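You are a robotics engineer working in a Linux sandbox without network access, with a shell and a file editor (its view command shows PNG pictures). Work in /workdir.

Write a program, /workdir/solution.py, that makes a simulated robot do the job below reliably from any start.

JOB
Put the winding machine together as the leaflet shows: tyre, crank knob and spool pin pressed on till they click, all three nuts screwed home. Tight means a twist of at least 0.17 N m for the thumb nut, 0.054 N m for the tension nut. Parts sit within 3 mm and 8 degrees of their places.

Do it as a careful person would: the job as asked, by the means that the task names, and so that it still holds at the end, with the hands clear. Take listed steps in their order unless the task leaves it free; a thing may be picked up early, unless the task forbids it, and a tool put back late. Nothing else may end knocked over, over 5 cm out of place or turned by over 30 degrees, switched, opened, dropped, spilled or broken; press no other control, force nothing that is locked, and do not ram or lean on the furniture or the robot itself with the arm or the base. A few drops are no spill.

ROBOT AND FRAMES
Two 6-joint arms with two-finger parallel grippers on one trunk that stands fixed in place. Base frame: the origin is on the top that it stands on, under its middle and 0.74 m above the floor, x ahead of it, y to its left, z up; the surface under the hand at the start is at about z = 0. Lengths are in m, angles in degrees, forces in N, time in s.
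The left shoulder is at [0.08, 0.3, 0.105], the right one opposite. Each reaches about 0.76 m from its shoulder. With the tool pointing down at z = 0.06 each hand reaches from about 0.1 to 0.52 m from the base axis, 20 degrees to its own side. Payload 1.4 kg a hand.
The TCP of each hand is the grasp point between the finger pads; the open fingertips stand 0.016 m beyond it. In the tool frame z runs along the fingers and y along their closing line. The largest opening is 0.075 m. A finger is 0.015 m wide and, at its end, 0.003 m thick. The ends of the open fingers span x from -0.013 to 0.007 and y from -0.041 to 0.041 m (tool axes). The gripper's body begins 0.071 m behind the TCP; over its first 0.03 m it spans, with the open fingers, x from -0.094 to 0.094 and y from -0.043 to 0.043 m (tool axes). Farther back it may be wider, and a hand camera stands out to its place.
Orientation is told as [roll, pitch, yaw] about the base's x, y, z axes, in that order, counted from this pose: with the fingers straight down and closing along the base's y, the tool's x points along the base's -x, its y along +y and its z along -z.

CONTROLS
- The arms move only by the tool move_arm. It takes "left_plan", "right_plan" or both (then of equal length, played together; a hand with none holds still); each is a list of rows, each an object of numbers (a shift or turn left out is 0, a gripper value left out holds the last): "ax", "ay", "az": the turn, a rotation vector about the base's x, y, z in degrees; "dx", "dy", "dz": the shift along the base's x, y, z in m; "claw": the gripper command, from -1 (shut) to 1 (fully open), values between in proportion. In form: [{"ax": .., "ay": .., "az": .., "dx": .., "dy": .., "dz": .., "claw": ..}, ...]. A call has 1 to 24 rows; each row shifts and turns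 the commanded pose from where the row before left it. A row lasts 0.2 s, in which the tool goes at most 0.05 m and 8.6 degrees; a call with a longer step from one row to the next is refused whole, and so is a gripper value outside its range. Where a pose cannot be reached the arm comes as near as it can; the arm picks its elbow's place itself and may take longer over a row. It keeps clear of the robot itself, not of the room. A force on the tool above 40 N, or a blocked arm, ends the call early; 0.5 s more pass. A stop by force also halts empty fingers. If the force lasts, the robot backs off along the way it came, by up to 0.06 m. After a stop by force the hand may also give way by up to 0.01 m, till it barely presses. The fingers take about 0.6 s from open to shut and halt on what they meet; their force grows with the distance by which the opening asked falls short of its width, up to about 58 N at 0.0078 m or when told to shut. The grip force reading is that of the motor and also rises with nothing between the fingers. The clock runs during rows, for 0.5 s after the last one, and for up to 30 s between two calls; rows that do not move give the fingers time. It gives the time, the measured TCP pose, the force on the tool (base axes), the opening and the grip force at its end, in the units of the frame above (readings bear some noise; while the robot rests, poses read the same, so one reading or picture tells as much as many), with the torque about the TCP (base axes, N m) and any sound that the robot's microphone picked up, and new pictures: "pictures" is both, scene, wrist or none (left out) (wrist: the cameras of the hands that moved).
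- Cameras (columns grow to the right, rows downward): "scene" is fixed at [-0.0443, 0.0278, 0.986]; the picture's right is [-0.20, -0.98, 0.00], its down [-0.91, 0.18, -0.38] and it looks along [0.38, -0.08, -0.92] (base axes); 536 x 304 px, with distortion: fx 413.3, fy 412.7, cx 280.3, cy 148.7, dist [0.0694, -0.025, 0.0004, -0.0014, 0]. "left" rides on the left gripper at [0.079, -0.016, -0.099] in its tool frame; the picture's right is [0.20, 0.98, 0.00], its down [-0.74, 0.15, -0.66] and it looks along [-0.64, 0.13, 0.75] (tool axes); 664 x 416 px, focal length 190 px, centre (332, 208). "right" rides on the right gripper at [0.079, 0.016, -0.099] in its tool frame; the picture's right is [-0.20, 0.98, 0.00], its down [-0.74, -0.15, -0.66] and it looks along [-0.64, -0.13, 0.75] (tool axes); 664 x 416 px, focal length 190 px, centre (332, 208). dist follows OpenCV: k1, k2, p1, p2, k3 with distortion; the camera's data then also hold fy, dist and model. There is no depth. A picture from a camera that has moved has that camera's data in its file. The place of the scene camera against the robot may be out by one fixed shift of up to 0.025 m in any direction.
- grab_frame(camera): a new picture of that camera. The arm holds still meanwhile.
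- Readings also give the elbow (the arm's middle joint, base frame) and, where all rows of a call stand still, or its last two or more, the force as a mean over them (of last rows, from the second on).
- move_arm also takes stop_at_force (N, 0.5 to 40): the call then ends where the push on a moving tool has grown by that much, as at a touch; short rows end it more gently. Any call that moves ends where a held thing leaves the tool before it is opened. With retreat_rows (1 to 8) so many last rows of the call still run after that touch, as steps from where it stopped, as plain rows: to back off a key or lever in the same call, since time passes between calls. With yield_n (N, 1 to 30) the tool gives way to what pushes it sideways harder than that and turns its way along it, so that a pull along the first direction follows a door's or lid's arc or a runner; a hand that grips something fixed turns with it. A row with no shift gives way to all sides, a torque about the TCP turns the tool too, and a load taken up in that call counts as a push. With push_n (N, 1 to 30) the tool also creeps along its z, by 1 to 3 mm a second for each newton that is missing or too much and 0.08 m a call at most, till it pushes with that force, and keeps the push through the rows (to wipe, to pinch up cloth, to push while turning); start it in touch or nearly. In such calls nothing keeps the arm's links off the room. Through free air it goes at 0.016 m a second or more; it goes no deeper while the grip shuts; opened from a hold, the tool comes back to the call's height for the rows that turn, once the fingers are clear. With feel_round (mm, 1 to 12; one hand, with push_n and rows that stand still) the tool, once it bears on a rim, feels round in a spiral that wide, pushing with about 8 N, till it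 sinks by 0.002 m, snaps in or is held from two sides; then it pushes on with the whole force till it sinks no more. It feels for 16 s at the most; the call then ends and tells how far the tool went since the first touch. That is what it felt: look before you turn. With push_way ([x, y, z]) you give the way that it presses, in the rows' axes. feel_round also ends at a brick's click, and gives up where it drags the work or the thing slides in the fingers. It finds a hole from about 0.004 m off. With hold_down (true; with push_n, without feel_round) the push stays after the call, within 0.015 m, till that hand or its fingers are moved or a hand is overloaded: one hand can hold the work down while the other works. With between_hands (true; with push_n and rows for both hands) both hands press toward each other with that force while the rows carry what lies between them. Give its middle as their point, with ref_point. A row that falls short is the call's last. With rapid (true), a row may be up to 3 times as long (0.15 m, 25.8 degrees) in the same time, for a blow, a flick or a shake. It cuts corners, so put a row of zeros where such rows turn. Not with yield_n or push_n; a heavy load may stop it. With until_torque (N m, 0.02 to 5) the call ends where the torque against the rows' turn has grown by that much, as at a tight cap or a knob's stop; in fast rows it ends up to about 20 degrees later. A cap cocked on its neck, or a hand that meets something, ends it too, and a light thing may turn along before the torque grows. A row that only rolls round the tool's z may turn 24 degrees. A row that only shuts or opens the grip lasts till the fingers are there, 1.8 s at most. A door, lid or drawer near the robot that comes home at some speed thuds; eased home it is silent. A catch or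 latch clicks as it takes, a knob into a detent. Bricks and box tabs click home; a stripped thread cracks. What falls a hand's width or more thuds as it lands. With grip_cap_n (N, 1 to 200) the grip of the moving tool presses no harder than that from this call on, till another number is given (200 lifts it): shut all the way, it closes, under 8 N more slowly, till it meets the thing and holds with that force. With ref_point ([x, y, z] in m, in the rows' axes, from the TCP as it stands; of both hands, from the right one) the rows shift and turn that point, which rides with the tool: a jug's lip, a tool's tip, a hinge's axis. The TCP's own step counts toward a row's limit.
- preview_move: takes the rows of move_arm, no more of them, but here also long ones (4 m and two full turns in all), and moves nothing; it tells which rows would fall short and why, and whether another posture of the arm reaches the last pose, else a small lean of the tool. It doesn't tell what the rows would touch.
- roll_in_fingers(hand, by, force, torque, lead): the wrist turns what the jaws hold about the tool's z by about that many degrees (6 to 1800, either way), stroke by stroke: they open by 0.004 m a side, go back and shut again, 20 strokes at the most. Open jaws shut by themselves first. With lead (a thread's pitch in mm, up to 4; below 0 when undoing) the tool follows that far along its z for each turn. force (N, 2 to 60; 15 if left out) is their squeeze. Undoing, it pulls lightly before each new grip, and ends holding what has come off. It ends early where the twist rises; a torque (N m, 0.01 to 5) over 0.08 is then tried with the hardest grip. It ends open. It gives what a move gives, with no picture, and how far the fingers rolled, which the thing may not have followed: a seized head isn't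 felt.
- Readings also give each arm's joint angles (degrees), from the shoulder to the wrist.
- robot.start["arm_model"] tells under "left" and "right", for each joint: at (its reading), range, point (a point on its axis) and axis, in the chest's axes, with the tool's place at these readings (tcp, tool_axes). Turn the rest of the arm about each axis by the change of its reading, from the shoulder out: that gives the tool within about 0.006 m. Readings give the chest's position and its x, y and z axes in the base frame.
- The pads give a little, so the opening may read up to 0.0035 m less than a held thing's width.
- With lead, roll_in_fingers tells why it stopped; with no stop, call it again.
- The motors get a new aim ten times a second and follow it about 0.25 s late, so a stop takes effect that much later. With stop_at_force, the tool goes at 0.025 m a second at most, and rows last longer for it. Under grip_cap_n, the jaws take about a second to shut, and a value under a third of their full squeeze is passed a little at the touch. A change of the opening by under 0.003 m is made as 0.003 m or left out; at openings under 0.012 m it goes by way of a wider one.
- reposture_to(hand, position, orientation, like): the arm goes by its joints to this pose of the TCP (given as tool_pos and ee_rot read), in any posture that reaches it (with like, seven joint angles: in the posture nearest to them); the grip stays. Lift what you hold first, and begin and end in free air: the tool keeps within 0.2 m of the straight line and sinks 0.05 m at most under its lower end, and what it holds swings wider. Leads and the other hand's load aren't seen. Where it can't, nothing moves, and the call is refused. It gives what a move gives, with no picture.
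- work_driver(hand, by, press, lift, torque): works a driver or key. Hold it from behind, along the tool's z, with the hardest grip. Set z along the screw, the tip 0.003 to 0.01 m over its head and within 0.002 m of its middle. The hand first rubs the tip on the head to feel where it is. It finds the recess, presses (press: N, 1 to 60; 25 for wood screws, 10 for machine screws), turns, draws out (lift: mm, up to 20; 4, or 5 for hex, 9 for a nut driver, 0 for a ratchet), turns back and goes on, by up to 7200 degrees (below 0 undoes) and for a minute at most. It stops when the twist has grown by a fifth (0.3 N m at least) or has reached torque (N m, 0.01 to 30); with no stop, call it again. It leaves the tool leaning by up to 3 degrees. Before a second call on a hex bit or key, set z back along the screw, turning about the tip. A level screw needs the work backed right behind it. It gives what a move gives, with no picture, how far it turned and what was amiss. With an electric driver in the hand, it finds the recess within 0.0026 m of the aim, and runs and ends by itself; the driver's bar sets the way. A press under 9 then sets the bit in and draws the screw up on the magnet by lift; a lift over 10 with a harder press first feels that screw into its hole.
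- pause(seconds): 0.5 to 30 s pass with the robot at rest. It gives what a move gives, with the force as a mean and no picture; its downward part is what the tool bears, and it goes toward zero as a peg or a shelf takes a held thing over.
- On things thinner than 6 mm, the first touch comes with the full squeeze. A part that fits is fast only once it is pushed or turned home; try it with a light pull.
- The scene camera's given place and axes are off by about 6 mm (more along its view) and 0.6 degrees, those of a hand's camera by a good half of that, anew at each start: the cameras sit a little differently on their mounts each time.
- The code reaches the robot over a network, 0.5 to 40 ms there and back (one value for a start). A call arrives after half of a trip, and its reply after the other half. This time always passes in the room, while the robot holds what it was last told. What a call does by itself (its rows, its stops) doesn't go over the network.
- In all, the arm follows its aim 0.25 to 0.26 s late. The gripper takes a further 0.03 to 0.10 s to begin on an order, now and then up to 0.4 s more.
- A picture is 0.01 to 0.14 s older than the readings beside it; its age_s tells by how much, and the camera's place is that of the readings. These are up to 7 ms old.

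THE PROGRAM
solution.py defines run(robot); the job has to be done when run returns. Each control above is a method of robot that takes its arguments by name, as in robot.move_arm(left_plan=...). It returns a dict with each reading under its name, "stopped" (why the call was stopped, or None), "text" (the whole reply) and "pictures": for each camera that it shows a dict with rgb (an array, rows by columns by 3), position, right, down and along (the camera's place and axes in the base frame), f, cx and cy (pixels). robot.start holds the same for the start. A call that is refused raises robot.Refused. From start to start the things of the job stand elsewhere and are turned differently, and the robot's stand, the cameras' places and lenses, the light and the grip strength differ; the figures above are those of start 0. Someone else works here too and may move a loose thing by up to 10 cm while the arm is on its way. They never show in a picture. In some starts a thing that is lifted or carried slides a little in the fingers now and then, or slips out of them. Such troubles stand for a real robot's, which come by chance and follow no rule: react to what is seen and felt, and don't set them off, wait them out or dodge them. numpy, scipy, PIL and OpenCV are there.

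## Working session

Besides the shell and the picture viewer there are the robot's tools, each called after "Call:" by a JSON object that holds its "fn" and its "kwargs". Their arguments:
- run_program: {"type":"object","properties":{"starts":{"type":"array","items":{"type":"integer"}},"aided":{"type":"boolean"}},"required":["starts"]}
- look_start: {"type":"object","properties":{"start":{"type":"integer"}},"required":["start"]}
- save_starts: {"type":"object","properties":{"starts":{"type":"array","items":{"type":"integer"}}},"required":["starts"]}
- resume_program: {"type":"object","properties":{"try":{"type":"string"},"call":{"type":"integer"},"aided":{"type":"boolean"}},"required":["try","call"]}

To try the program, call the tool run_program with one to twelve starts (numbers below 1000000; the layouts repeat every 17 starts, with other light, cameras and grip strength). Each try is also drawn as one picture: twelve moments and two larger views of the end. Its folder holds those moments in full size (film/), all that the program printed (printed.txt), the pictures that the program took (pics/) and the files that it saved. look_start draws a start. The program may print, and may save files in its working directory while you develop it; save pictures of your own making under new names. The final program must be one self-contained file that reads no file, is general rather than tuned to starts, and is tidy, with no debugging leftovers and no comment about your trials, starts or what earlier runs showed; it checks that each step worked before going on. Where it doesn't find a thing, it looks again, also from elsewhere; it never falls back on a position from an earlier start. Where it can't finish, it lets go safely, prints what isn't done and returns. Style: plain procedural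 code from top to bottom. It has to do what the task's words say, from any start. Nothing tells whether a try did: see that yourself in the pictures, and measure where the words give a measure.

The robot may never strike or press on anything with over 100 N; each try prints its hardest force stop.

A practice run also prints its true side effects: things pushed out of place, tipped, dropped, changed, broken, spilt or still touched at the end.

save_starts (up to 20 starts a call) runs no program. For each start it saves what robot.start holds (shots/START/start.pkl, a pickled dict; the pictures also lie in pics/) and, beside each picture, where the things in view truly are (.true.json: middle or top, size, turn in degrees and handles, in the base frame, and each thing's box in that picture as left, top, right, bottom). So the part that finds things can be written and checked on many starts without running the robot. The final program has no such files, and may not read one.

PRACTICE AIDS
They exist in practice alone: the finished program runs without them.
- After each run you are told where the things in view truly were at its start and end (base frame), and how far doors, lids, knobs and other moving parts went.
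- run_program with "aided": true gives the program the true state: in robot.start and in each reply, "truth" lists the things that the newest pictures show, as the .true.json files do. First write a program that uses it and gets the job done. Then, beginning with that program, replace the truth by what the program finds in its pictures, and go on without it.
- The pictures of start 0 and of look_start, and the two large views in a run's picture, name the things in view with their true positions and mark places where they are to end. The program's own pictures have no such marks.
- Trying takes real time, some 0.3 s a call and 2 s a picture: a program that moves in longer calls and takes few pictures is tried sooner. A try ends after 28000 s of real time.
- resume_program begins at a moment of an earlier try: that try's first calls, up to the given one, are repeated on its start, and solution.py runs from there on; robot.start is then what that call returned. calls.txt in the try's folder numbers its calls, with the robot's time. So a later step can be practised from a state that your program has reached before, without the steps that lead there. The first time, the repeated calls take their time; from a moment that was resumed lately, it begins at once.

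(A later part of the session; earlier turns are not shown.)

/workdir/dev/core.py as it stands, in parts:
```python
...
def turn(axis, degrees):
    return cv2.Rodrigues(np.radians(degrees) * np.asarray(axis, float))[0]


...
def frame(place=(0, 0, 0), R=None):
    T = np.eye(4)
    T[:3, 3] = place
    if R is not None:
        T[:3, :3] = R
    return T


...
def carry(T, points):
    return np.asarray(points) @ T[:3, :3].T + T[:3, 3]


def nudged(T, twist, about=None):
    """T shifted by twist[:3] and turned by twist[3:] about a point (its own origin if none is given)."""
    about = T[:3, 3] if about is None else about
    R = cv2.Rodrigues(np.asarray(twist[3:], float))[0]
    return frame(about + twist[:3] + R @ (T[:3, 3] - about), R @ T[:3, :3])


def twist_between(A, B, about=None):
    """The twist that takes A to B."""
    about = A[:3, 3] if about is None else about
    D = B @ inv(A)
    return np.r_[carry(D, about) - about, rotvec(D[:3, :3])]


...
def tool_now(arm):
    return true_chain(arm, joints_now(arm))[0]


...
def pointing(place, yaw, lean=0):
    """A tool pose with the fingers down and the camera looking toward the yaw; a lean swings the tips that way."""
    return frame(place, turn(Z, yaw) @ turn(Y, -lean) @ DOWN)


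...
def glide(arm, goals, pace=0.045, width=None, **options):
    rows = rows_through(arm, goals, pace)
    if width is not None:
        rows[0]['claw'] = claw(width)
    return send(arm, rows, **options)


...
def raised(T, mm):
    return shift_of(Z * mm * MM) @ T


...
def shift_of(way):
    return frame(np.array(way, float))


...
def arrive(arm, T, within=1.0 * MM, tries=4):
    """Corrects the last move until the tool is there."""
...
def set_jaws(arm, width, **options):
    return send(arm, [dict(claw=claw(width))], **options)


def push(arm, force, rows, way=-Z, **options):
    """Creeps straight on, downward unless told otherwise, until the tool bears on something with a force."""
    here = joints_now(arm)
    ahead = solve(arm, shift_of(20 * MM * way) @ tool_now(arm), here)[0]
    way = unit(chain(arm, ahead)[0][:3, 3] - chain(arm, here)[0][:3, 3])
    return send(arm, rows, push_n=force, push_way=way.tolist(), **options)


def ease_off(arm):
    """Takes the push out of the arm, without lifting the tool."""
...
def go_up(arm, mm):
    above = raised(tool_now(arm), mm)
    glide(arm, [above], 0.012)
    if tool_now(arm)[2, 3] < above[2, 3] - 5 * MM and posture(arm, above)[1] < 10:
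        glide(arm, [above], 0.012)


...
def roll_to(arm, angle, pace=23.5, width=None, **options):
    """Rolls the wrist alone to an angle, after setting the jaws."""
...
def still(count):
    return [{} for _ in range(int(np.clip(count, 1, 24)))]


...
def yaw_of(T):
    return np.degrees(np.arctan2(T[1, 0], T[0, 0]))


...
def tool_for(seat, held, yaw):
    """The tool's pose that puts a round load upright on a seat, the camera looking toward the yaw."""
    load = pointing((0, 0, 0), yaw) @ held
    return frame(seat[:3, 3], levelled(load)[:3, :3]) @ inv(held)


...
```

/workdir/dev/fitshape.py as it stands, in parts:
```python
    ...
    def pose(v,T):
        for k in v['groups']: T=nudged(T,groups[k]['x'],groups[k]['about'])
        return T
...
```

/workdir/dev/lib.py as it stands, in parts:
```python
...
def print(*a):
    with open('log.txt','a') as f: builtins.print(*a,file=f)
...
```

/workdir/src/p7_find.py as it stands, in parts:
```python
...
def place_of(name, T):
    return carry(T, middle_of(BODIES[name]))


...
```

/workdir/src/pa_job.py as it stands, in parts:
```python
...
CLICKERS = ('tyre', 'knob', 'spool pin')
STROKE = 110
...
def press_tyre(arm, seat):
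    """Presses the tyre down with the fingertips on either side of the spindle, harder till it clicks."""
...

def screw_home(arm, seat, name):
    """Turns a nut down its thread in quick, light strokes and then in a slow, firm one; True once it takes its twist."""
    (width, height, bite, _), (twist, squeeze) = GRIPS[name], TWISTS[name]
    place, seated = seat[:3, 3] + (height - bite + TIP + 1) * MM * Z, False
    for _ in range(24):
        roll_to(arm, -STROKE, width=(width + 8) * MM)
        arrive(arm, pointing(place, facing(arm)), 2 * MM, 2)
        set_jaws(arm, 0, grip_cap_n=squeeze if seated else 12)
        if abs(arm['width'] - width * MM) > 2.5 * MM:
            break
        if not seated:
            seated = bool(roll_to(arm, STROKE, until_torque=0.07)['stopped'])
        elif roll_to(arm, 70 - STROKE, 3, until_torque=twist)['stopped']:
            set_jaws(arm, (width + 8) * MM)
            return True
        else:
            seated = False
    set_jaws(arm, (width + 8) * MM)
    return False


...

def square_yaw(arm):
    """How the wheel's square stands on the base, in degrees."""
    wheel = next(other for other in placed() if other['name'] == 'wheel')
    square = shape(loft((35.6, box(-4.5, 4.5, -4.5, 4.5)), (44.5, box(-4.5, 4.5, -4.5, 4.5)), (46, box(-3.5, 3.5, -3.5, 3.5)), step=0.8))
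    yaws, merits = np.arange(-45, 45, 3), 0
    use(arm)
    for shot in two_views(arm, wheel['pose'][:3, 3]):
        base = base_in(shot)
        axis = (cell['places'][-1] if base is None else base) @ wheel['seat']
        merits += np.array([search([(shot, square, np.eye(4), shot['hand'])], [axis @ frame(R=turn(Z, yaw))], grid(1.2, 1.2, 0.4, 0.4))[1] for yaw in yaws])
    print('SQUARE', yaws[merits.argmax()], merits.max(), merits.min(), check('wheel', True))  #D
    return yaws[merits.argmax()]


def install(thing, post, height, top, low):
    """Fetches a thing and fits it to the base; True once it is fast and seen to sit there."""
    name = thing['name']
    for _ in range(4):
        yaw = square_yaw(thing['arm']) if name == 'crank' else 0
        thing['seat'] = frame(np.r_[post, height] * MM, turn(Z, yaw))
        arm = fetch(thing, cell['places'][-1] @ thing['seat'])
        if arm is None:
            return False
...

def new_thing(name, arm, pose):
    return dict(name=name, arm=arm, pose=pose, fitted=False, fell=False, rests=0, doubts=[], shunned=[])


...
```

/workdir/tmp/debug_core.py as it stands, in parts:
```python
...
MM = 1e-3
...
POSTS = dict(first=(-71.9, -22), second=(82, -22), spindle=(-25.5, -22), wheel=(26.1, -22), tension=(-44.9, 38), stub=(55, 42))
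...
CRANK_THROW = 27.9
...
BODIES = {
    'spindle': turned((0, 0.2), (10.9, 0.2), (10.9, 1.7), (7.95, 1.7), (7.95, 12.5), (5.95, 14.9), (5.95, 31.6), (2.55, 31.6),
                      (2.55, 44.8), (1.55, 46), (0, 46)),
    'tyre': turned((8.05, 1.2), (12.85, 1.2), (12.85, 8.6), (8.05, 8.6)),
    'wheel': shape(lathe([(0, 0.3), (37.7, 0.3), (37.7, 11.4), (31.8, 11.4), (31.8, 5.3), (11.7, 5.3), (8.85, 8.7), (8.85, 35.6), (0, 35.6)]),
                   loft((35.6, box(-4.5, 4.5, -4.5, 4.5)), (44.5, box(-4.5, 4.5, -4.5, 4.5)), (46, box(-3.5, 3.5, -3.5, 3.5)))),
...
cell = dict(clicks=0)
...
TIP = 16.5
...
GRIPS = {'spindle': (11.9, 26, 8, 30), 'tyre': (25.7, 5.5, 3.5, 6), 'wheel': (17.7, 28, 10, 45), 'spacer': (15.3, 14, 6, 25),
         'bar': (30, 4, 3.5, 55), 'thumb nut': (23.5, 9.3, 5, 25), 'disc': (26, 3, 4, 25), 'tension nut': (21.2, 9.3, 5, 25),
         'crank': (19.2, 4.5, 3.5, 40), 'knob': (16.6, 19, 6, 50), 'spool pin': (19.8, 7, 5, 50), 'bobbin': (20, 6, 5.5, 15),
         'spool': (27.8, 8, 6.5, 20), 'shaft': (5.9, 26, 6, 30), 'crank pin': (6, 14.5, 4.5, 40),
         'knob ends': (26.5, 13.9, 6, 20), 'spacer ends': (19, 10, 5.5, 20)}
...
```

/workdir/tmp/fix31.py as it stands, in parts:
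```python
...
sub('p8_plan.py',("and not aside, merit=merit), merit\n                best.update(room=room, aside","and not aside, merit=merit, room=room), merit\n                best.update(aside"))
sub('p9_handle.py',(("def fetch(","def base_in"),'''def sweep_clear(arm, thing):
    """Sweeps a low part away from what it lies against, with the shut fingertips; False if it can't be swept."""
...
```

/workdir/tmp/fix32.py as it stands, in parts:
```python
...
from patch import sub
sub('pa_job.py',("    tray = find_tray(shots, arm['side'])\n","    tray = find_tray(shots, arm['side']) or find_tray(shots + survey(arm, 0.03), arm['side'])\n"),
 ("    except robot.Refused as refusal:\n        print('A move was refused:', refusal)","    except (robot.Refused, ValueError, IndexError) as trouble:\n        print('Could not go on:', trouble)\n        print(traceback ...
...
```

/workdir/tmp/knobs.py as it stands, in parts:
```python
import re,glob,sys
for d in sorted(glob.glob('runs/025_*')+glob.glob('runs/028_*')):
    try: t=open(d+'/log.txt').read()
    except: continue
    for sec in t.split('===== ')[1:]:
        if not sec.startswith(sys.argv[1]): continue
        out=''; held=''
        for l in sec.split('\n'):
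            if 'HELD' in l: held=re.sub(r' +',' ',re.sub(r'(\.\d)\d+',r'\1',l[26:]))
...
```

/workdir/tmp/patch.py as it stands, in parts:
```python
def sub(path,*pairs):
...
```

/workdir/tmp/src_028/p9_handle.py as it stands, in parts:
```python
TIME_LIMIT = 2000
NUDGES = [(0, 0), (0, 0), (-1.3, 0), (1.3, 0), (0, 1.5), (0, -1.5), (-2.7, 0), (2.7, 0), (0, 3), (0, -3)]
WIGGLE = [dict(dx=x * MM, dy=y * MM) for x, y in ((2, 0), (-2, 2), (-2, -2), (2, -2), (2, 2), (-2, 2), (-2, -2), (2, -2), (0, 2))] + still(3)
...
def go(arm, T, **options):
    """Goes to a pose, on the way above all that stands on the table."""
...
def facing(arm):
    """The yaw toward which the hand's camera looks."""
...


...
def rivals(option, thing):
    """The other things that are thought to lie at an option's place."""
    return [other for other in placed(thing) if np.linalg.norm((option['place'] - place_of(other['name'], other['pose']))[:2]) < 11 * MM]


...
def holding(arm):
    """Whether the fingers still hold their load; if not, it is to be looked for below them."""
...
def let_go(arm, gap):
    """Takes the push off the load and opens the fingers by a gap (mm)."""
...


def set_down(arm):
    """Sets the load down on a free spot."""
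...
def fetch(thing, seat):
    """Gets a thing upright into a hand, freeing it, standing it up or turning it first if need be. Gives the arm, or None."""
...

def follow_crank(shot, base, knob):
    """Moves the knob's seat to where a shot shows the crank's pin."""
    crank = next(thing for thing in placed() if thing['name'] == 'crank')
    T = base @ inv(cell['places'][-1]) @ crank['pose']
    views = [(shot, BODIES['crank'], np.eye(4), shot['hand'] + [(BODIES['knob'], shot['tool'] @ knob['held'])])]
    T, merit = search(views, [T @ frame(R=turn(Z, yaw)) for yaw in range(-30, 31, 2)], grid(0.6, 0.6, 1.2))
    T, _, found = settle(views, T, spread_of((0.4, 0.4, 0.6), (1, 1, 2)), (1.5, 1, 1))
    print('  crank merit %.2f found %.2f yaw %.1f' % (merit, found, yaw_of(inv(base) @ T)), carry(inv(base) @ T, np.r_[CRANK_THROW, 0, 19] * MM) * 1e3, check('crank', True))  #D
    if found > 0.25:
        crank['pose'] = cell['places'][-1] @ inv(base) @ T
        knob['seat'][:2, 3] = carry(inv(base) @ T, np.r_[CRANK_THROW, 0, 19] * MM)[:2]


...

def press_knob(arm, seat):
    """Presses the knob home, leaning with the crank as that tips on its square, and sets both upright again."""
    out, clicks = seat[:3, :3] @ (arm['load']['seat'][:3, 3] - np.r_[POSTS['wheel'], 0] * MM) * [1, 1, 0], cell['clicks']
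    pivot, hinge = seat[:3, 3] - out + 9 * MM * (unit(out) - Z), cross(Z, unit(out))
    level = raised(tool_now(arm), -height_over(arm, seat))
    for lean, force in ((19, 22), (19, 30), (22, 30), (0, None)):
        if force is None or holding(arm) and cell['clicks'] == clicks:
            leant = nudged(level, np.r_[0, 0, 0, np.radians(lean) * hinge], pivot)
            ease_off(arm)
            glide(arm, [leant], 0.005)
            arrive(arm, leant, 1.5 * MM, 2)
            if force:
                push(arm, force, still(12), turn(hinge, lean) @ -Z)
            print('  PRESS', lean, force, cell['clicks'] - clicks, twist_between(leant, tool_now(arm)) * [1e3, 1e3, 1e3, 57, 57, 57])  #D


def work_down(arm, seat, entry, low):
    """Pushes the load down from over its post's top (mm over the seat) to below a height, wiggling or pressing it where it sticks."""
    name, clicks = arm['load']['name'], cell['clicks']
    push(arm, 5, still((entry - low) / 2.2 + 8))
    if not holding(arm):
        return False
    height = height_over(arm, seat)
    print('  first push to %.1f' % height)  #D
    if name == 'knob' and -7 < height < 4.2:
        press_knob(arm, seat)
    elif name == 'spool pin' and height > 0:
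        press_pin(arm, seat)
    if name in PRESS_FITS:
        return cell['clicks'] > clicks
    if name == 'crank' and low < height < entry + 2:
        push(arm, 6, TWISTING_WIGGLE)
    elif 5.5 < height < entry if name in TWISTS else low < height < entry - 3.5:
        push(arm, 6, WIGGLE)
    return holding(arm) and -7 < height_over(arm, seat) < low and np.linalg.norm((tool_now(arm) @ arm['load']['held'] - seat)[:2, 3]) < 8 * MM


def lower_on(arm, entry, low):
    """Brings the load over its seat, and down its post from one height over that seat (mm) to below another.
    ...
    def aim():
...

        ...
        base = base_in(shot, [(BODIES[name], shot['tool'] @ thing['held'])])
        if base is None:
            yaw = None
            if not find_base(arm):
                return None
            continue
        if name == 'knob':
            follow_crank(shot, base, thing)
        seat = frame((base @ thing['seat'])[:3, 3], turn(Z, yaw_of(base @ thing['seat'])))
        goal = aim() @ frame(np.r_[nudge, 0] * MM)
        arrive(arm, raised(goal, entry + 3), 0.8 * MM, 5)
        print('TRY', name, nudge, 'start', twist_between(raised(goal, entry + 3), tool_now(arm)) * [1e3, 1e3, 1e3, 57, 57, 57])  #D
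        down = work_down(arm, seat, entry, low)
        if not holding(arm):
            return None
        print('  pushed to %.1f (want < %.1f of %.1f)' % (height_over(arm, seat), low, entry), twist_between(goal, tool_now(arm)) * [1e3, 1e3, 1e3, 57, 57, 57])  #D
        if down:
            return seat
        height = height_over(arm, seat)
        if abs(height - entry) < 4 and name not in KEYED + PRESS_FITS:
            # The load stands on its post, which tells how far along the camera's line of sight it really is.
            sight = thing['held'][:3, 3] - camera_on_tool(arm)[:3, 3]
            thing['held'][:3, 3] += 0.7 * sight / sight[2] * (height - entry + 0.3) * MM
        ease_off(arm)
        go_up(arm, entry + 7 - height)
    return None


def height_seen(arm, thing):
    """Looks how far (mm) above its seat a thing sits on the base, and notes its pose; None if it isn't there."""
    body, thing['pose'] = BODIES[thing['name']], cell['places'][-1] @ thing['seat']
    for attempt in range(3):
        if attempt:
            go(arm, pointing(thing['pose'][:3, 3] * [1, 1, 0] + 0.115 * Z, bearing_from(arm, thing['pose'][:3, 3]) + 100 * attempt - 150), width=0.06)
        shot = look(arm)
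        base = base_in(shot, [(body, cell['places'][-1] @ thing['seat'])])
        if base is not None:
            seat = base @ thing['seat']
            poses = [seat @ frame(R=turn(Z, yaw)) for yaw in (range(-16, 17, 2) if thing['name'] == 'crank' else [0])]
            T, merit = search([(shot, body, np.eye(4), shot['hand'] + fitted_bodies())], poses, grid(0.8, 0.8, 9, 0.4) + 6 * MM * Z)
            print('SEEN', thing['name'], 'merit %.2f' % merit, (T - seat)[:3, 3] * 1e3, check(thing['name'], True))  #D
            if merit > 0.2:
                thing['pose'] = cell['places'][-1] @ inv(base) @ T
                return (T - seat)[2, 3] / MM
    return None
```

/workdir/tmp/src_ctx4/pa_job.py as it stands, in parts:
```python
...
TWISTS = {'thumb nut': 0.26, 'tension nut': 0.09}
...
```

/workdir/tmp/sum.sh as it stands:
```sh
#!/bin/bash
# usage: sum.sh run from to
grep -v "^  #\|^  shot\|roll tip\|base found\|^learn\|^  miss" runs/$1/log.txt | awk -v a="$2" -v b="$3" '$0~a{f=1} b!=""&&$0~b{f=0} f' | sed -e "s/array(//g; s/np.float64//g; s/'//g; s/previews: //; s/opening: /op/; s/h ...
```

View /workdir/tmp/a.png

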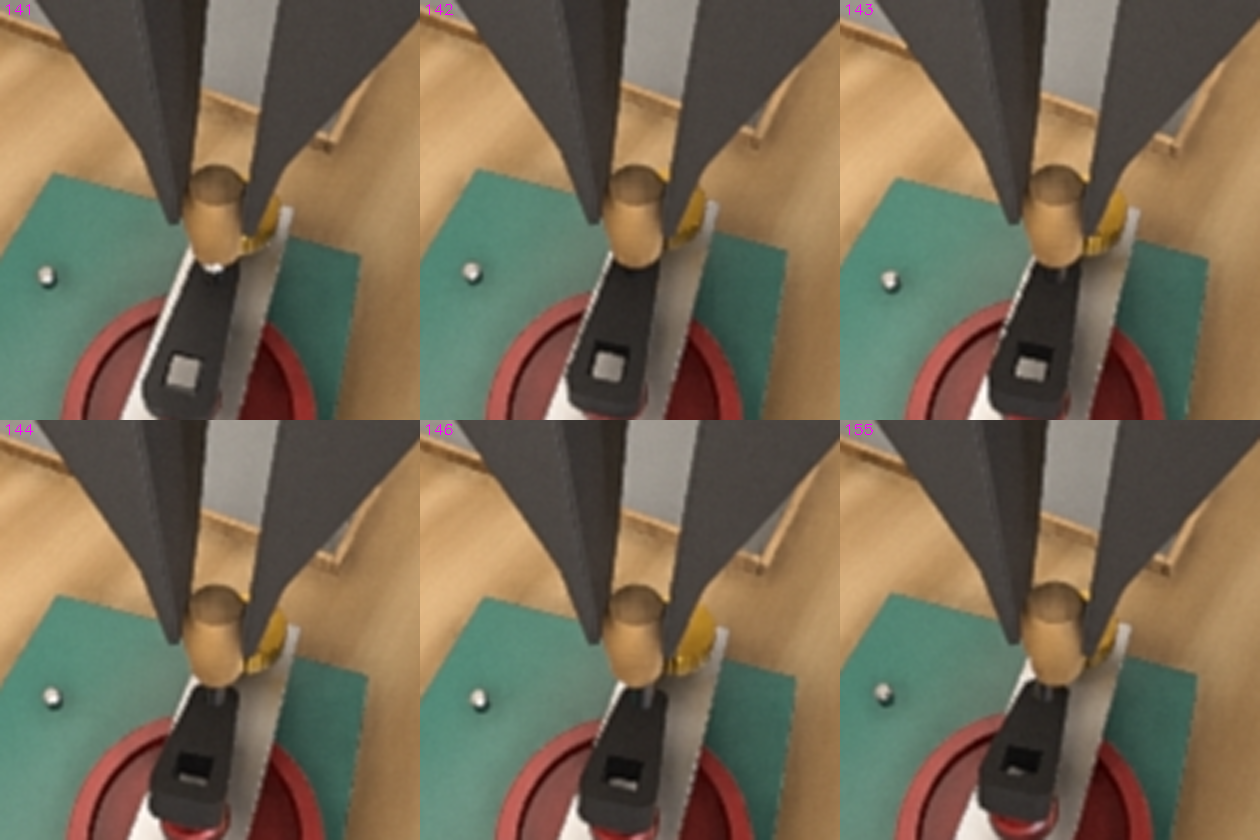

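```bash
cd /workdir; sed -n 120,248p src/p7_find.py; cat tmp/patch.py; cat tmp/v4.py
```

```text
    """The pose of a part that is turned by R and rests on the floor with its middle over a place."""
    T = frame(place, R) @ frame(-middle_of(BODIES[name]))
    return raised(T, (floor_at(place[None])[0] - carry(T, BODIES[name]['edges'][:, :3])[:, 2].min()) / MM)


def over_floor(name, T):
    """How far a part's lowest point is above the floor."""
    points = carry(T, BODIES[name]['edges'][:, :3])
    return (points[:, 2] - floor_at(points)).min()


def softened(shots):
    return [dict(shot, edges=cv2.GaussianBlur(shot['edges'], (0, 0), 0.9)) for shot in shots]


def tiles_round(shots, middle, reach):
    """Square patches of ground round a place, each with the shots that show it best."""
    soft = softened(shots)
    tiles = [(place, nearest_shots(soft, place, 2)) for place in middle * [1, 1, 0] + grid(*reach, 0, TILE)]
    return [tile for tile in tiles if tile[1]]


def beyond_trays(place):
    """How far a place lies behind the trays, toward the leaflet."""
    return place[0] - max((carry(T, body['edges'][:, :3])[:, 0].max() for body, T in cell['trays']), default=0.5)


def on_foot_plate(place):
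    return any((abs(place - arm['points'][0])[:2] <= (0.05, 0.11)).all() for arm in cell['arms'].values())


def on_open_table(place):
    """Whether a place lies clear of the robot's feet and short of the leaflet."""
    return beyond_trays(place) < 0.03 and np.linalg.norm(place) > 0.055 and all(radius_from(arm, place) > 0.03 for arm in cell['arms'].values())


def scan(tiles, name, tilts, reach=TILE / 2):
    """The poses on the tiles that suit a part's edges best, the likeliest first."""
    body, poses, results = BODIES[name], list(attitudes(name, tilts)), []
    for place, shots in tiles:
        shifts = grid(reach, reach, 0, 2)
        shifts[:, 2] = floor_at(place + shifts)
        shifts = np.vstack([shifts, shifts + 7 * MM * Z]) if name in ON_STANDS else shifts
        colour = np.mean([np.maximum(*[colour_match(shot, name, place + shifts + z * MM * Z) for z in (3, 9)]) for shot in shots], 0)
        if np.sum(colour > 0.3) < 6:
            continue
        merits = []
        for T in poses:
            scores = [agreement(shot, body, frame(place) @ T, shot['hand'], shifts, 90) for shot in shots]
            merits.append(sum(score for score, _ in scores) / (sum(count for _, count in scores) + 30))
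        merits = np.array(merits) * np.minimum(1, 0.6 + colour) * np.where(shifts[:, 2] > floor_at(place + shifts), 1.2, 1)
        for _ in range(2):
            k, i = np.unravel_index(merits.argmax(), merits.shape)
            results.append((merits[k, i], place + shifts[i], frame(place + shifts[i]) @ poses[k]))
            merits[:, np.linalg.norm(shifts - shifts[i], axis=1) < 14 * MM] = -1
    kept = []
    for result in sorted(results, key=lambda result: -result[0]):
        if on_open_table(result[1]) and all(np.linalg.norm(result[1] - other[1]) > 14 * MM for other in kept):
            kept.append(result)
    return [T for _, _, T in kept]


def examine(shots, name, rough):
    """Fits a part to the shots from a rough pose; gives how well they bear it out, and the pose."""
    body = BODIES[name]
    rims = [tray for tray in cell['trays'] if by_rim(tray, place_of(name, rough))]
    views = [(shot, body, np.eye(4), shot['hand'] + rims) for shot in shots]
    centre = frame(middle_of(body))
    centred = [(shot, body, inv(centre), screens) for shot, _, _, screens in views]
    starts = [rough]
    if name in KEYED or name in ('knob', 'spool pin') and tilt_of(rough) > 60:
        starts.append(nudged(rough, np.r_[0, 0, 0, 0, 0, np.pi], place_of(name, rough)))
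    if name == 'wheel':
        starts = [rough @ frame(R=turn(Z, yaw)) for yaw in (0, 22, 45, 67)]
    fits = []
    for T in starts:
        if name == 'bar':
            T = settle(views, T, spread_of(3, (0, 0, 3)), (2.5, 2, 1.5), wobble=spread_of(0.6, 0.2))[0]
            T = search(views, [T], grid(24, 0, 0, 0.8) @ T[:3, :3].T)[0]
        free = settle(centred, T @ centre, spread_of(3, 10), (2.5, 2, 1.5, 1, 1), wobble=spread_of(0.6, 0.2))[0]
        propped = abs(over_floor(name, free @ inv(centre))) < 4 * MM and (rims or tilt_of(free) > 65)
        fits.append((1 if propped else 0.72, free @ inv(centre)))
        if tilt_of(free) < 20 or tilt_of(T) < 1:
            level = T if tilt_of(T) < 1 else levelled(free) @ inv(centre)
            fits.append((1.1, settle(views, level, spread_of(2, (0, 0, 8)), (2, 1.5, 1, 1), wobble=spread_of(0.6, 0.2))[0]))
        if name in LYING_TILTS and abs(tilt_of(free) - LYING_TILTS[name]) < 25:
            lying = resting(name, place_of(name, free @ inv(centre)), turn(Z, yaw_of(free[:, [2]])) @ turn(Y, LYING_TILTS[name])) @ centre
            lying = settle(centred, lying, spread_of((2, 2, 0.5), (0, 0, 10)), (2, 1.5, 1, 1), wobble=spread_of(0.6, 0.2))[0]
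            fits.append((1.15, lying @ inv(centre)))
    return max(((favour * likeness(shots, name, T, rims), T) for favour, T in fits), key=lambda fit: fit[0])


def by_rim(tray, place):
    return abs((abs(carry(inv(tray[1]), place)[:2]) - tray[0]['edges'][:, :2].max(0)).max()) < 25 * MM


def sightings_of(shots, tiles, name, tilts, most):
    """The places on the tiles where a part may lie, level or at these tilts; the likeliest first."""
    options = []
    for rough in scan(tiles, name, (0,))[:most] + (scan(tiles, name, tilts)[:most] if tilts else []):
        merit, T = examine(nearest_shots(shots, place_of(name, rough), 3), name, rough)
        options.append(dict(name=name, pose=T, merit=merit, place=place_of(name, T)))
    return sorted(options, key=lambda option: -option['merit'])


def identify(shots, tiles, names):
    """Tells which of the named parts lie where on the tiles: a list of things, each with its name and pose."""
    options = [option for name in dict.fromkeys(names)
               for option in sightings_of(shots, tiles, name, USUAL_TILTS.get(name), 2 if name in ('bar', 'wheel') else 5)
               if floor_at(option['place'][None])[0] < DECK * MM]
    spots = []
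    for option in sorted(options, key=lambda option: -option['merit']):
        option['spot'] = next((k for k, spot in enumerate(spots) if np.linalg.norm((spot - option['place'])[:2]) < 12 * MM), len(spots))
        spots += [option['place']] * (option['spot'] == len(spots))
    merits, best = np.zeros((len(names), len(spots))), {}
    for option in sorted(options, key=lambda option: option['merit']):
        merits[np.array(names) == option['name'], option['spot']] = option['merit']
        best[option['name'], option['spot']] = option
    cell['options'] = options  #D
    return [best[names[row], spot] for row, spot in zip(*linear_sum_assignment(-merits)) if merits[row, spot] > 0.15]


def survey(arm, higher=0):
    """Shots of all the ground in front of an arm."""
    shots = []
    for bearing, radius, height, aside in SURVEY_STATIONS:
        travel(arm, pointing(polar(arm, bearing, radius, height + higher), arm['side'] * (bearing + aside)), width=0)
        shots.append(look(arm))
    return shots
def sub(path,*pairs):
    s=open('/workdir/src/'+path).read()
    for a,b in pairs:
        if isinstance(a,tuple): i=s.index(a[0]); j=s.index(a[1],i+1) if a[1] else len(s); s=s[:i]+b+s[j:]
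        else:
            assert s.count(a)==1,(path,a,s.count(a)); s=s.replace(a,b)
    open('/workdir/src/'+path,'w').write(s)
import sys; sys.path.insert(0,'/workdir/dev')
from harness import *
import core; from core import *
import glob
def state(run,call):
    f=[x for x in sorted(glob.glob('/workdir/runs/%s/before*.pkl'%run),key=lambda x:int(x.split('before')[1][:-4])) if int(x.split('before')[1][:-4])<=call][-1]
    cell.update(pickle.load(open(f,'rb')))
def show(run,call,tool,tag):
    arm=cell['arms']['left']; q=posture(arm,tool)[0]; T,pts,_=true_chain(arm,q)
    print(tag,'q',np.degrees(q).round(),'tcp',T[:3,3]*1e3,'z',T[:3,2]*100,'x',T[:3,0]*100); print('  joints',(pts[2:]*1e3).round().tolist())
    print('  corners',(carry(T,HAND_CORNERS[:8])*1e3).round().tolist(), 'cam',(T@camera_on_tool(arm))[:3,3]*1e3)
    for t in placed(): 
        p=place_of(t['name'],t['pose']); l=carry(inv(T),p)*1e3
        if np.linalg.norm(l)<230: print('   ',t['name'],(p*1e3).round(),'in tool',l.round())
    print('  base',cell['places'][-1][:3,3]*1e3,yaw_of(cell['places'][-1]),'trays',[(T[:3,3]*1e3).round() for b,T in cell['trays']])
if __name__=='__main__':
    state('025_start13',669); m=pickle.load(open('runs/025_start13/sh/151.pkl','rb')); show(0,0,raised(m['tool'],-19),'13')
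    state('025_start16',786); n=int(open('runs/025_start16/log.txt').read().split('#785')[0].split('shot ')[-1].split()[0]); m=pickle.load(open('runs/025_start16/sh/%03d.pkl'%n,'rb')); show(0,0,raised(m['tool'],-17),'16 shot %d'%n)
```

```bash
cd /workdir; tmp/sum.sh 028_start38 "===== thumb nut sim 597" "===== disc" 170 | grep -v ahead | head -90; python tmp/knobs.py "spool pin"
```

```text
===== thumb nut sim 597 real 956 cpu 59 rss 245
LOOK thumb nut [(0.0, [ 330.5, -182.7, 17.4]), 0)] true [ 387. -158. 13.] t0 [280. 66. 49.] t0
SEEK thumb nut (35,) [(0.36, [ 389., -156., 15.])), (0.3, [ 391., -148., 16.])), (0.12, [298., 102., 20.])), (0.11, [287., 92., 24.]))] true [ 387. -158. 13.] t0 [280. 66
LOOK thumb nut [(0.69, [ 387.8, -153.6, 20. ]), 0)] true [ 387. -158. 13.] t0 [280. 66. 49.] t0
PICK thumb nut merit 0.49 [0.5 1.4 0.9] {cost: 0.1, d1.0, lean: 0.0, op37.5, merit: 4.5, room: 4.5, aside: 0.0, less: 0.0, hv20.0, rise: 4.0, elbow: 158.1, 3.0} yaw 0
 HELD merit 0.58 found 0.72 [ 0.2 0.2 19.4] axis [-0. -0.]
 HELD merit 0.46 found 0.60 [ 0.6 0.2 18.8] axis [-0.7 0. ]
TRY thumb nut (0, 0) start [ 0.9 -0.4 -2.5 -0.2 -0.2 0. ]
 first push to 9.7
 pushed to 9.0 (want < 7.5 of 11.4) [ 1. -0.5 9. 1.4 -0.4 -0.1]
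 HELD merit 0.43 found 0.63 [ 1.8 0.5 17.8] axis [-3.2 -0.3]
TRY thumb nut (0, 0) start [ 0.2 1.5 1.5 0.3 -0.1 0. ]
 first push to 14.7
 pushed to 14.7 (want < 7.5 of 11.4) [ 0.4 1.8 14.7 0.6 -0.2 0. ]
 HELD merit 0.51 found 0.63 [ 0.6 0.2 19.4] axis [-2.9 -0.5]
TRY thumb nut (-1.3, 0) start [-0. -0.9 0.1 -0.3 -0.2 0. ]
 first push to 10.4
 pushed to 9.0 (want < 7.5 of 11.4) [ 0.4 -2.2 8.9 0.5 -0.6 0. ]
 HELD merit 0.49 found 0.64 [ 1.9 0.5 18.1] axis [-4.2 -0.8]
TRY thumb nut (1.3, 0) start [ 0.3 1.3 0.6 0.5 -0.2 -0.1]
 first push to 14.7
 pushed to 14.7 (want < 7.5 of 11.4) [ 0.1 1.6 14.8 0.5 -0.2 -0.1]
 HELD merit 0.48 found 0.61 [ 0.8 0.3 19.5] axis [-3.6 -0.7]
TRY thumb nut (0, 1.5) start [-1.4 1.4 3.9 0.8 0.2 0.1]
 first push to 18.4
 pushed to 18.4 (want < 7.5 of 11.4) [-1.4 1.3 18.4 0.8 0.2 0.1]
 HELD merit 0.46 found 0.62 [ 1.3 0.4 18.7] axis [-4.1 -0.7]
TRY thumb nut (0, -1.5) start [ 0.3 -0.5 2.7 0.3 -0.1 0.1]
 first push to 17.2
 pushed to 17.2 (want < 7.5 of 11.4) [ 0.3 -0.5 17.2 0.3 -0.1 0.1]
 HELD merit 0.50 found 0.63 [ 1.5 0.4 18.5] axis [-4.5 -0.8]
TRY thumb nut (-2.7, 0) start [ 1.1 -2.1 3.6 -0. -0.5 -0.1]
 first push to 18.8
 pushed to 18.8 (want < 7.5 of 11.4) [ 1.2 -1.7 18.6 -0.3 -0.4 -0.2]
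 HELD merit 0.48 found 0.63 [ 1.9 0.3 18.2] axis [-5.9 -0.8]
TRY thumb nut (2.7, 0) start [-0.1 3.5 2. 1.2 -0.1 0. ]
 first push to 16.2
 pushed to 16.2 (want < 7.5 of 11.4) [-0.1 3.1 16.5 1.1 -0.1 0. ]
 HELD merit 0.47 found 0.62 [ 2.3 0.3 17.9] axis [-7. -0.8]
TRY thumb nut (0, 3) start [ -5.3 -23.8 -1.6 -5.2 1.4 0.3]
 first push to 8.5
 pushed to 7.8 (want < 7.5 of 11.4) [ -3.9 -15.5 7.8 -2. 0.8 0.3]
 HELD merit 0.54 found 0.72 [ 3.4 0.7 16.6] axis [-8.4 -1. ]
TRY thumb nut (0, -3) start [-1.9 -3.6 1.1 -0.7 0.5 -0. ]
 first push to 15.6
 pushed to 15.6 (want < 7.5 of 11.4) [-1.1 -3.7 15.5 -0.5 0.4 -0.1]
REST ([ 285.3, -117.5, 6. ]), (2.69e-06), [-0.1, -0. , -1. ]))
LOOK thumb nut [(0.68, [ 286.6, -116.8, 19.7]), 0)] true [ 285. -119. 13.] t0 [280. 66. 49.] t0
PICK thumb nut merit 0.53 [0.4 0.7 0.4] {cost: 0.0, d1.0, lean: 0.0, op37.5, merit: 4.5, room: 4.5, aside: 0.0, less: 0.0, hv20.0, rise: 4.0, elbow: 109.4, 1.0} yaw 44
 HELD merit 0.56 found 0.72 [-1.3 0.2 17.1] axis [-1.2 -0.1]
 HELD merit 0.58 found 0.66 [ 0.3 0.1 16.4] axis [-12.3 0.1]
REST ([ 285.3, -117.5, 6. ]), (2.09e-06), [-0.2, 0. , -1. ]))
LOOK thumb nut [(0.67, [ 285.2, -119.2, 20.3]), 0)] true [ 284. -122. 13.] t0 [280. 66. 49.] t0
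PICK thumb nut merit 0.54 [0.3 0.3 0.2] {cost: 0.0, d1.0, lean: 0.0, op37.5, merit: 4.5, room: 4.5, aside: 0.0, less: 0.0, hv20.0, rise: 4.0, elbow: 112.1, 1.0} yaw 33
 HELD merit 0.60 found 0.75 [ 0.5 0.2 19. ] axis [-0.9 -0.1]
 HELD merit 0.42 found 0.59 [ 0.7 0.2 18.9] axis [-3.5 -0.1]
TRY thumb nut (0, 0) start [ 0.4 2.8 1.4 0.8 -0.2 -0. ]
 first push to 15.8
 pushed to 15.8 (want < 7.5 of 11.4) [ 0.6 2.9 15.7 0.8 -0.1 -0.1]
 HELD merit 0.54 found 0.71 [ 0.9 0.3 18.6] axis [-5.6 -0.1]
TRY thumb nut (0, 0) start [-0.9 -8.9 0.1 -1.7 0.2 -0. ]
 first push to 14.4
 pushed to 14.4 (want < 7.5 of 11.4) [-0.9 -8.9 14.4 -1.8 0.2 -0. ]
 HELD merit 0.58 found 0.64 [ 0. 0.1 20. ] axis [-5.4 -0. ]
TRY thumb nut (-1.3, 0) start [-0.4 -1.7 -1. -0.8 0.4 0.1]
 first push to 13.3
 pushed to 13.3 (want < 7.5 of 11.4) [-0.6 -1.7 13.2 -0.8 0.4 0.1]
 HELD merit 0.41 found 0.56 [-0.1 -0.1 20.5] axis [-4. -0.1]
TRY thumb nut (1.3, 0) start [-0.7 0.3 0.2 0.1 0.1 0.1]
 first push to 11.8
 pushed to 11.8 (want < 7.5 of 11.4) [-0.5 -1.1 11.9 0.1 0. 0. ]
 HELD merit 0.52 found 0.61 [ 0.3 0. 20. ] axis [-3.7 -0.1]
TRY thumb nut (0, 1.5) start [ 0.1 -0.1 -0.8 -0.2 0. -0.4]
 first push to 13.3
 pushed to 13.3 (want < 7.5 of 11.4) [-0.1 0.1 13.3 -0.1 0. -0.4]
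 HELD merit 0.44 found 0.54 [-0.7 -0. 20.7] axis [-3.4 -0.1]
TRY thumb nut (0, -1.5) start [ 0.2 0.1 0.2 -0.1 -0. -0. ]
 first push to 6.9
 pushed to 5.6 (want < 7.5 of 11.4) [ 0.1 0.2 5.6 1.4 -0. 0.3]
SEEN thumb nut merit 0.69 [0.8 0.4 0. ] true [ 82. -22.] y119 t0 z[42, 56] [-71. -21.] y61 t0 z[42, 56]
025_start0  H62 [-0.5 -0.6 16.6] axis [ 0.7 -0. ] [5.2] P22,-2.3,1>-2.4 S-0.8 ?
025_start1  H60 [-3.3 -1.5 20.6] axis [ 0.4 -0.1] [5.2] P22,2.81,0 P30,0.48,0>0.5 P5,-9.9,0 S9.6 ? S-2.8 ? S-2.8 ? [2.5] P22,-5.1,1>-5.1 S-2. ?
025_start10  H67 [-0.2 -0.3 18.3] axis [0.2 0. ] [7.5] P22,5.55,0 P30,1.36,0>1.4 P5,-7.5,0 S-2.8 ? S10.4 ? S-2.8 ? [7.9] P22,0.22,1>0.2 S3.2 ? S1.6 ?
025_start11  H58 [-0.3 0.6 17.1] axis [-1.6 1.6] [8.7] P22,7.05,0 P30,3.33,0>3.3 P5,-13.,0 S-0.8 ? S7.2 ? S12.4 ? [5.8] P22,-2.1,1>-2.1 S0.4 ?
025_start14  H66 [ 0.9 -0.6 16.8] axis [ 2.2 -0.4] [7.6] P22,-0.7,1>-0.8 S-1.2  [56. 42.] y-149 t1 z[14, 72]
025_start15  H68 [-1.9 -1.5 17.2] axis [-2.4 -0.8] [4.1] P22,-4.2,1>-4.2 S-1.6  [54. 42.] y-40 t3 z[14, 73]
025_start16  H75 [ 1.2 -0.1 16.3] axis [ 1.6 -0.1] [7.0] P22,-0.0,1>-0.1 S2.  [54. 43.] y-101 t2 z[14, 72]
025_start2  H72 [-0.8 0.1 16.2] axis [ 1.2 -0.3] [8.6] P22,6.81,0 P30,2.57,0>2.6 P5,-13.,0 S12.8  [74. 91.] y-53 t113 z[-10, 36] S0.8  [74. 91.] y-53 t113 z[-10, 36] S0.8  [74. 91.] y-53 t113 z[-10, 36]
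025_start4  H65 [-1.6 -0.4 17.7] axis [ 0.7 -0.1] [5.0] P22,-2.7,1>-2.7 S0. ?
025_start6  H62 [-0.9 -0.8 17.6] axis [1.9 1. ] [5.0] P22,-3.6,1>-3.6 S-0.8 ?
025_start9  H75 [-0.4 -0.2 16.8] axis [-0.2 0.4] [6.0] P22,4.15,0 P30,1.43,0>1.4 P5,-14.,0 S10. ? S-2. ? S-2.8 ? [6.7] P22,4.99,0 P30,2.46,0>2.5 P5,2.89,0 P22,-8.3,0 S8.4 ? S0.4 ? S4.8 ? [4.9] P22,-3.0,1>-3.0 S-2. ?
028_start35  H71 [-2. -2.3 16.9] axis [-1.3 0.4]
028_start38  H69 [ 0.3 -0.3 18.6] axis [-0.2 0.2] [7.9] P7.89,7.24,0>7.2 [7.3] P7.33,7.16,0>7.2 [7.5]
028_start39  H82 [ 0.9 -0.4 16.3] axis [ 0.4 -0. ] [9.5] P9.49,8.36,0>8.4 [9.8] P9.84,8.57,0>8.6 [7.6] P7.56,7.08,0>7.1 [6.5] P6.50,1.15,1>1.2 S0.4 ?
028_start40  H69 [ 0.4 -0.2 17. ] axis [ 0.8 -0.1] [7.3] P7.33,0.94,1>0.9 S0. ?
028_start41  H66 [-0. -0.8 18.5] axis [0.5 0.7] [4.3] P4.28,-1.3,1>-1.3 S-0.8 ?
028_start42  H60 [-0.2 0. 17.9] axis [0.5 1.2] [4.3] P4.32,-1.5,1>-1.5 S0.8 ?
028_start44  H74 [-0.3 -0.2 18.3] axis [ 0.1 -0.2] [7.4] P7.36,6.72,0>6.7 [5.6] P5.64,0.07,1>0.1 S1.2  [54. 43.] y147 t1 z[14, 71]
028_start47  H75 [ 1.7 -0.5 18.5] axis [-0.2 0.2] [6.3] P6.30,5.97,0>6.0 [4.2] P4.23,-1.4,1>-1.4 S-1.6 ?
028_start48  H72 [-0.9 -1. 18.7] axis [0.4 1.6] [6.3] P6.27,-0.4,1>-0.4 S0.4 ?
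```

```bash
cd /workdir; cat > tmp/p29.py <<'E'
import sys; sys.path.insert(0,'tmp')
from patch import sub
sub('p7_find.py',
("def identify(shots, tiles, names):", '''def lies_over(thing, place):
    """Whether a thing takes up the ground at a place."""
    name, T = thing['name'], thing['pose']
    to_edges = np.linalg.norm((carry(T, BODIES[name]['edges'][:, :3]) - place)[:, :2], axis=1).min()
    return np.linalg.norm((place_of(name, T) - place)[:2]) < 11.5 * MM or to_edges < 4.5 * MM and not thing.get('fitted')


def identify(shots, tiles, names):'''),
("if np.linalg.norm((spot - option['place'])[:2]) < 12 * MM), len(spots))\n        spots += [option['place']] *", "if lies_over(spot, option['place'])), len(spots))\n        spots += [option] *"))
sub('p9_handle.py',
("if np.linalg.norm((option['place'] - place_of(other['name'], other['pose']))[:2]) < 11 * MM]", "if lies_over(other, option['place'])]"),
("TIME_LIMIT = 2000","TIME_LIMIT = 1900"),
('''def press_knob(arm, seat):
    """Presses the knob home, leaning with the crank as that tips on its square, and sets both upright again."""
    out, clicks = seat[:3, :3] @ (arm['load']['seat'][:3, 3] - np.r_[POSTS['wheel'], 0] * MM) * [1, 1, 0], cell['clicks']
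''','''def crank_arm(knob, seat):
    """The way from the crank's square to the knob's seat."""
    return seat[:3, :3] @ (knob['seat'][:3, 3] - np.r_[POSTS['wheel'], 0] * MM) * [1, 1, 0]


def level_crank(arm, knob, seat):
    """Sets a tipped crank level by a press on its tail, with the knob while that is held and else with the shut fingertips."""
    tail = shift_of(-crank_arm(knob, seat) * (1 + 6 / CRANK_THROW)) @ seat
    if arm['load']:
        tool = tool_for(tail, knob['held'], facing(arm))
        glide(arm, [raised(tool, 15)], 0.02)
    else:
        yaw = facing(arm)
        tool = pointing(tail[:3, 3] + TIP * MM * Z, yaw)
        go(arm, raised(tool, 40), width=0, grip_cap_n=10)
        glide(arm, [raised(tool, 15)], 0.012)
    arrive(arm, raised(tool, 12), 1.5 * MM, 2)
    push(arm, 8, still(14))
    print('  LEVEL', twist_between(tool, tool_now(arm))[:3] * 1e3)  #D
    ease_off(arm)
    go_up(arm, 16 if arm['load'] else 40)


def press_knob(arm, seat):
    """Presses the knob home, leaning with the crank as that tips on its square, and sets both upright again."""
    out, clicks = crank_arm(arm['load'], seat), cell['clicks']
'''),
("-7 < height < 4.2","-7 < height < 5.3"),
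("        if not holding(arm):\n            return None\n        arrive(arm, raised(aim(), entry + 4)", "        if not holding(arm) or cell['time'] > TIME_LIMIT:\n            return None\n        arrive(arm, raised(aim(), entry + 4)"),
("        seat = frame((base @ thing['seat'])[:3, 3], turn(Z, yaw_of(base @ thing['seat'])))\n","        seat = seat_on(base, thing)\n"),
("def follow_crank(",'''def seat_on(base, thing):
    """A thing's seat, level, with the base at a pose."""
    return frame((base @ thing['seat'])[:3, 3], turn(Z, yaw_of(base @ thing['seat'])))


def follow_crank('''),
("        go_up(arm, entry + 7 - height)\n","        go_up(arm, entry + 7 - height)\n        if name == 'knob':\n            level_crank(arm, thing, seat)\n"),
('''def height_seen(arm, thing):
    """Looks how far (mm) above its seat a thing sits on the base, and notes its pose; None if it isn't there."""''','''def height_seen(arm, thing, seat):
    """Looks how far (mm) above its seat a thing sits (None if it isn't there) and notes its pose. Gives that and the seat as now seen."""'''),
("            seat = base @ thing['seat']\n            poses","            seat = seat_on(base, thing)\n            poses"),
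("            poses = [seat @ frame(R=turn(Z, yaw)) for","            poses = [base @ thing['seat'] @ frame(R=turn(Z, yaw)) for"),
("                return (T - seat)[2, 3] / MM\n    return None","                return (T - seat)[2, 3] / MM, seat\n    return None, seat"))
sub('pa_job.py',
(("def screw_home(","def square_yaw("),'''def screw_home(arm, seat, name, quick):
    """Turns a nut down its thread in light strokes, so many of them quick, and then in a slow, firm one; True once it takes its twist."""
    (width, height, bite, _), (twist, squeeze) = GRIPS[name], TWISTS[name]
    place, seated, tight = seat[:3, 3] + (height - bite + TIP + 1) * MM * Z, False, False

    def gripped():
        return abs(arm['width'] - width * MM) < 2.5 * MM

    for stroke in range(24):
        force, end, pace, torque = (squeeze, 70 - STROKE, 3, twist) if seated else (12, STROKE, 23.5, 0.07) if stroke < quick else (19, STROKE, 13, 0.07)
        roll_to(arm, -STROKE, width=(width + 8) * MM)
        arrive(arm, pointing(place, facing(arm)), 2 * MM, 2)
        set_jaws(arm, 0, grip_cap_n=force)
        stopped = gripped() and bool(roll_to(arm, end, pace, until_torque=torque)['stopped']) and gripped()
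        seated, tight = stopped and not seated, stopped and seated
        if tight or not gripped():
            break
    set_jaws(arm, (width + 8) * MM)
    return tight


def seat_again(arm, seat, thing, above):
    """Takes a loose part where it has stuck, some way (mm) above its seat, and wiggles it down."""
    opening = arm['width']
    glide(arm, [raised(tool_for(seat, thing['held'], facing(arm)), above + 2)], 0.012)
    set_jaws(arm, 0, grip_cap_n=GRIPS[thing['name']][3])
    push(arm, 8, WIGGLE)
    ease_off(arm)
    set_jaws(arm, opening)


'''),
(("def install(","def new_thing("),'''def make_fast(arm, thing, seat, clicks):
    """Lets go of a thing on its post, presses or screws it home and looks at it. True if it sits there, None if it isn't there."""
    name, above = thing['name'], 0
    let_go(arm, 8)
    yaw, opening = facing(arm), arm['width']
    for attempt in range(4):
        if attempt and name == 'knob' and (above is None or above > 6 or attempt > 1):
            level_crank(arm, thing, seat)
        if attempt:
            go(arm, raised(tool_for(seat, thing['held'], yaw), 25), width=opening)
            arrive(arm, raised(tool_for(seat, thing['held'], yaw), 22), 1.5 * MM, 2)
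        if name == 'tyre' and cell['clicks'] == clicks:
            press_tyre(arm, seat)
        elif attempt and name not in TWISTS and (name != 'knob' or attempt == 1 and (above or 9) <= 6):
            seat_again(arm, seat, thing, above or 0)
        fast = screw_home(arm, seat, name, 0 if attempt else 8) if name in TWISTS else name not in CLICKERS or cell['clicks'] > clicks
        go_up(arm, (raised(tool_for(seat, thing['held'], yaw), 22) - tool_now(arm))[2, 3] / MM if attempt else 22)
        above, seat = height_seen(arm, thing, seat)
        if above is None and not (fast and (name in TWISTS or name in CLICKERS)):
            return None
        if fast and (above < (4.4 if name == 'disc' or attempt > 1 else 2.2) if above is not None else name != 'knob' or attempt):
            return True
    return False


def install(thing, post, height, top, low):
    """Fetches a thing and fits it to the base; True once it is fast and seen to sit there."""
    name = thing['name']
    for _ in range(5):
        yaw = square_yaw(thing['arm']) if name == 'crank' else 0
        thing['seat'] = frame(np.r_[post, height] * MM, turn(Z, yaw))
        arm = fetch(thing, cell['places'][-1] @ thing['seat'])
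        if arm is None:
            return False
        clicks = cell['clicks']
        seat = lower_on(arm, top - height, low)
        if seat is None:
            if arm['load']:
                set_down(arm)
            continue
        if name == 'crank':
            ease_off(arm)
            glide(arm, [nudged(tool_now(arm), np.r_[0, 0, 0, 0, 0, -np.radians(yaw)], seat[:3, 3])])
            thing['seat'][:3, :3] = np.eye(3)
        if name in TWISTS:
            ease_off(arm)
            roll_to(arm, STROKE, until_torque=0.07)
        sits = make_fast(arm, thing, seat, clicks)
        if sits is not None:
            thing['fitted'] = sits
            return sits
        thing['fell'] = True
    return False


'''))
E
python tmp/p29.py; grep -n "def tool_for" -A8 src/*; grep -n "def prestock" -A25 dev/harness.py; grep -n "def check" -A14 dev/*.py | head -50; grep -n "2330\|1700" dev/final.py; ls tmp/*.py | tail -30
```

```text
src/p8_plan.py:203:def tool_for(seat, held, yaw):
src/p8_plan.py-204-    """The tool's pose that puts a round load upright on a seat, the camera looking toward the yaw."""
src/p8_plan.py-205-    load = pointing((0, 0, 0), yaw) @ held
src/p8_plan.py-206-    return frame(seat[:3, 3], levelled(load)[:3, :3]) @ inv(held)
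src/p8_plan.py-207-
src/p8_plan.py-208-
src/p8_plan.py-209-def plan_yaw(arm, thing, seat, lift, rolls=range(-90, 91, 10)):
src/p8_plan.py-210-    """The yaw at which the hand has most room at a seat, and sees it best; None if the seat is out of reach."""
src/p8_plan.py-211-    cloud, ahead = clutter(seat[:3, 3], thing), bearing_from(arm, seat[:3, 3])
91:def prestock(core,robot,s):
92-    "calibration and survey results saved earlier"
93-    preload2(core,robot,s); c=core; res=pickle.load(open('/workdir/tmp/scan%d.pkl'%s,'rb')); c.cell.update(trays=[res[h][0] for h in res],stands=[],things=[])
94-    for h,(tr,th) in res.items():
95-        A=c.cell['arms'][h]; A['load']=None; names=list(c.PARTS[h])
96-        for t in th: c.cell['things'].append(c.new_thing(t['name'],A,t['pose'])); names.remove(t['name'])
97-        c.cell['things']+=[c.new_thing(n,A,None) for n in names]
98-def save(core,name='cell'):
99-    pickle.dump({k:v for k,v in core.cell.items() if k not in('robot','reply','options')},open(name+'.pkl','wb'))
dev/harness.py:80:def check(name,onbase=False):
dev/harness.py-81-    c=H.get('core'); L=(H.get('last') or {}).get(TN.get(name,name),[]); b=H['truth'].get('winding machine base')
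dev/harness.py-82-    if not L or not b or c is None or not c.cell['places']: return 'true?'
dev/harness.py-83-    Tb=c.frame(np.r_[b[0]['centre'][:2],0],c.turn(c.Z,b[0]['yaw']))
dev/harness.py-84-    if onbase: return 'true '+' '.join('%s y%d t%d z%s'%((c.carry(c.inv(Tb),np.array(t['centre']))*1e3)[:2].round(),(t['yaw']-b[0]['yaw']+180)%360-180,t['tilt'],[round(z*1e3) for z in t['foot_top_z']]) for t in L)
dev/harness.py-85-    if 'M' not in H: H['M']=c.cell['places'][-1]@c.inv(Tb)
dev/harness.py-86-    return 'true '+' '.join('%s t%d'%((c.carry(H['M'],np.array(t['centre']))*1e3).round(),t['tilt']) for t in L)
dev/harness.py-87-def attach(core,seconds):
dev/harness.py-88-    watchdog(seconds); hook(core); core.check=check; H['core']=core; core.over_tighten=lambda *a: None; t0=time.time()
dev/harness.py-89-    import resource
dev/harness.py-90-    core.clock=lambda: 'sim %.0f real %.0f cpu %.0f rss %.0f'%(H['time'],time.time()-t0,time.process_time(),resource.getrusage(0).ru_maxrss/1e3)
dev/harness.py-91-def prestock(core,robot,s):
dev/harness.py-92-    "calibration and survey results saved earlier"
dev/harness.py-93-    preload2(core,robot,s); c=core; res=pickle.load(open('/workdir/tmp/scan%d.pkl'%s,'rb')); c.cell.update(trays=[res[h][0] for h in res],stands=[],things=[])
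dev/harness.py-94-    for h,(tr,th) in res.items():
20:core=types.ModuleType('core'); exec(compile(SRC,'core','exec'),core.__dict__); attach(core,2330)
21:core.TIME_LIMIT=1700
tmp/patch.py
tmp/pl.py
tmp/posts.py
tmp/rect.py
tmp/sc.py
tmp/sc2.py
tmp/sv.py
tmp/t1.py
tmp/t2.py
tmp/t3.py
tmp/t4.py
tmp/top.py
tmp/u1.py
tmp/u2.py
tmp/u3.py
tmp/v.py
tmp/v1.py
tmp/v2.py
tmp/v3.py
tmp/v4.py
tmp/v5.py
tmp/v6.py
tmp/w1.py
tmp/w2.py
tmp/w3.py
tmp/w4.py
tmp/w5.py
tmp/w6.py
tmp/w7.py
tmp/w8.py
```

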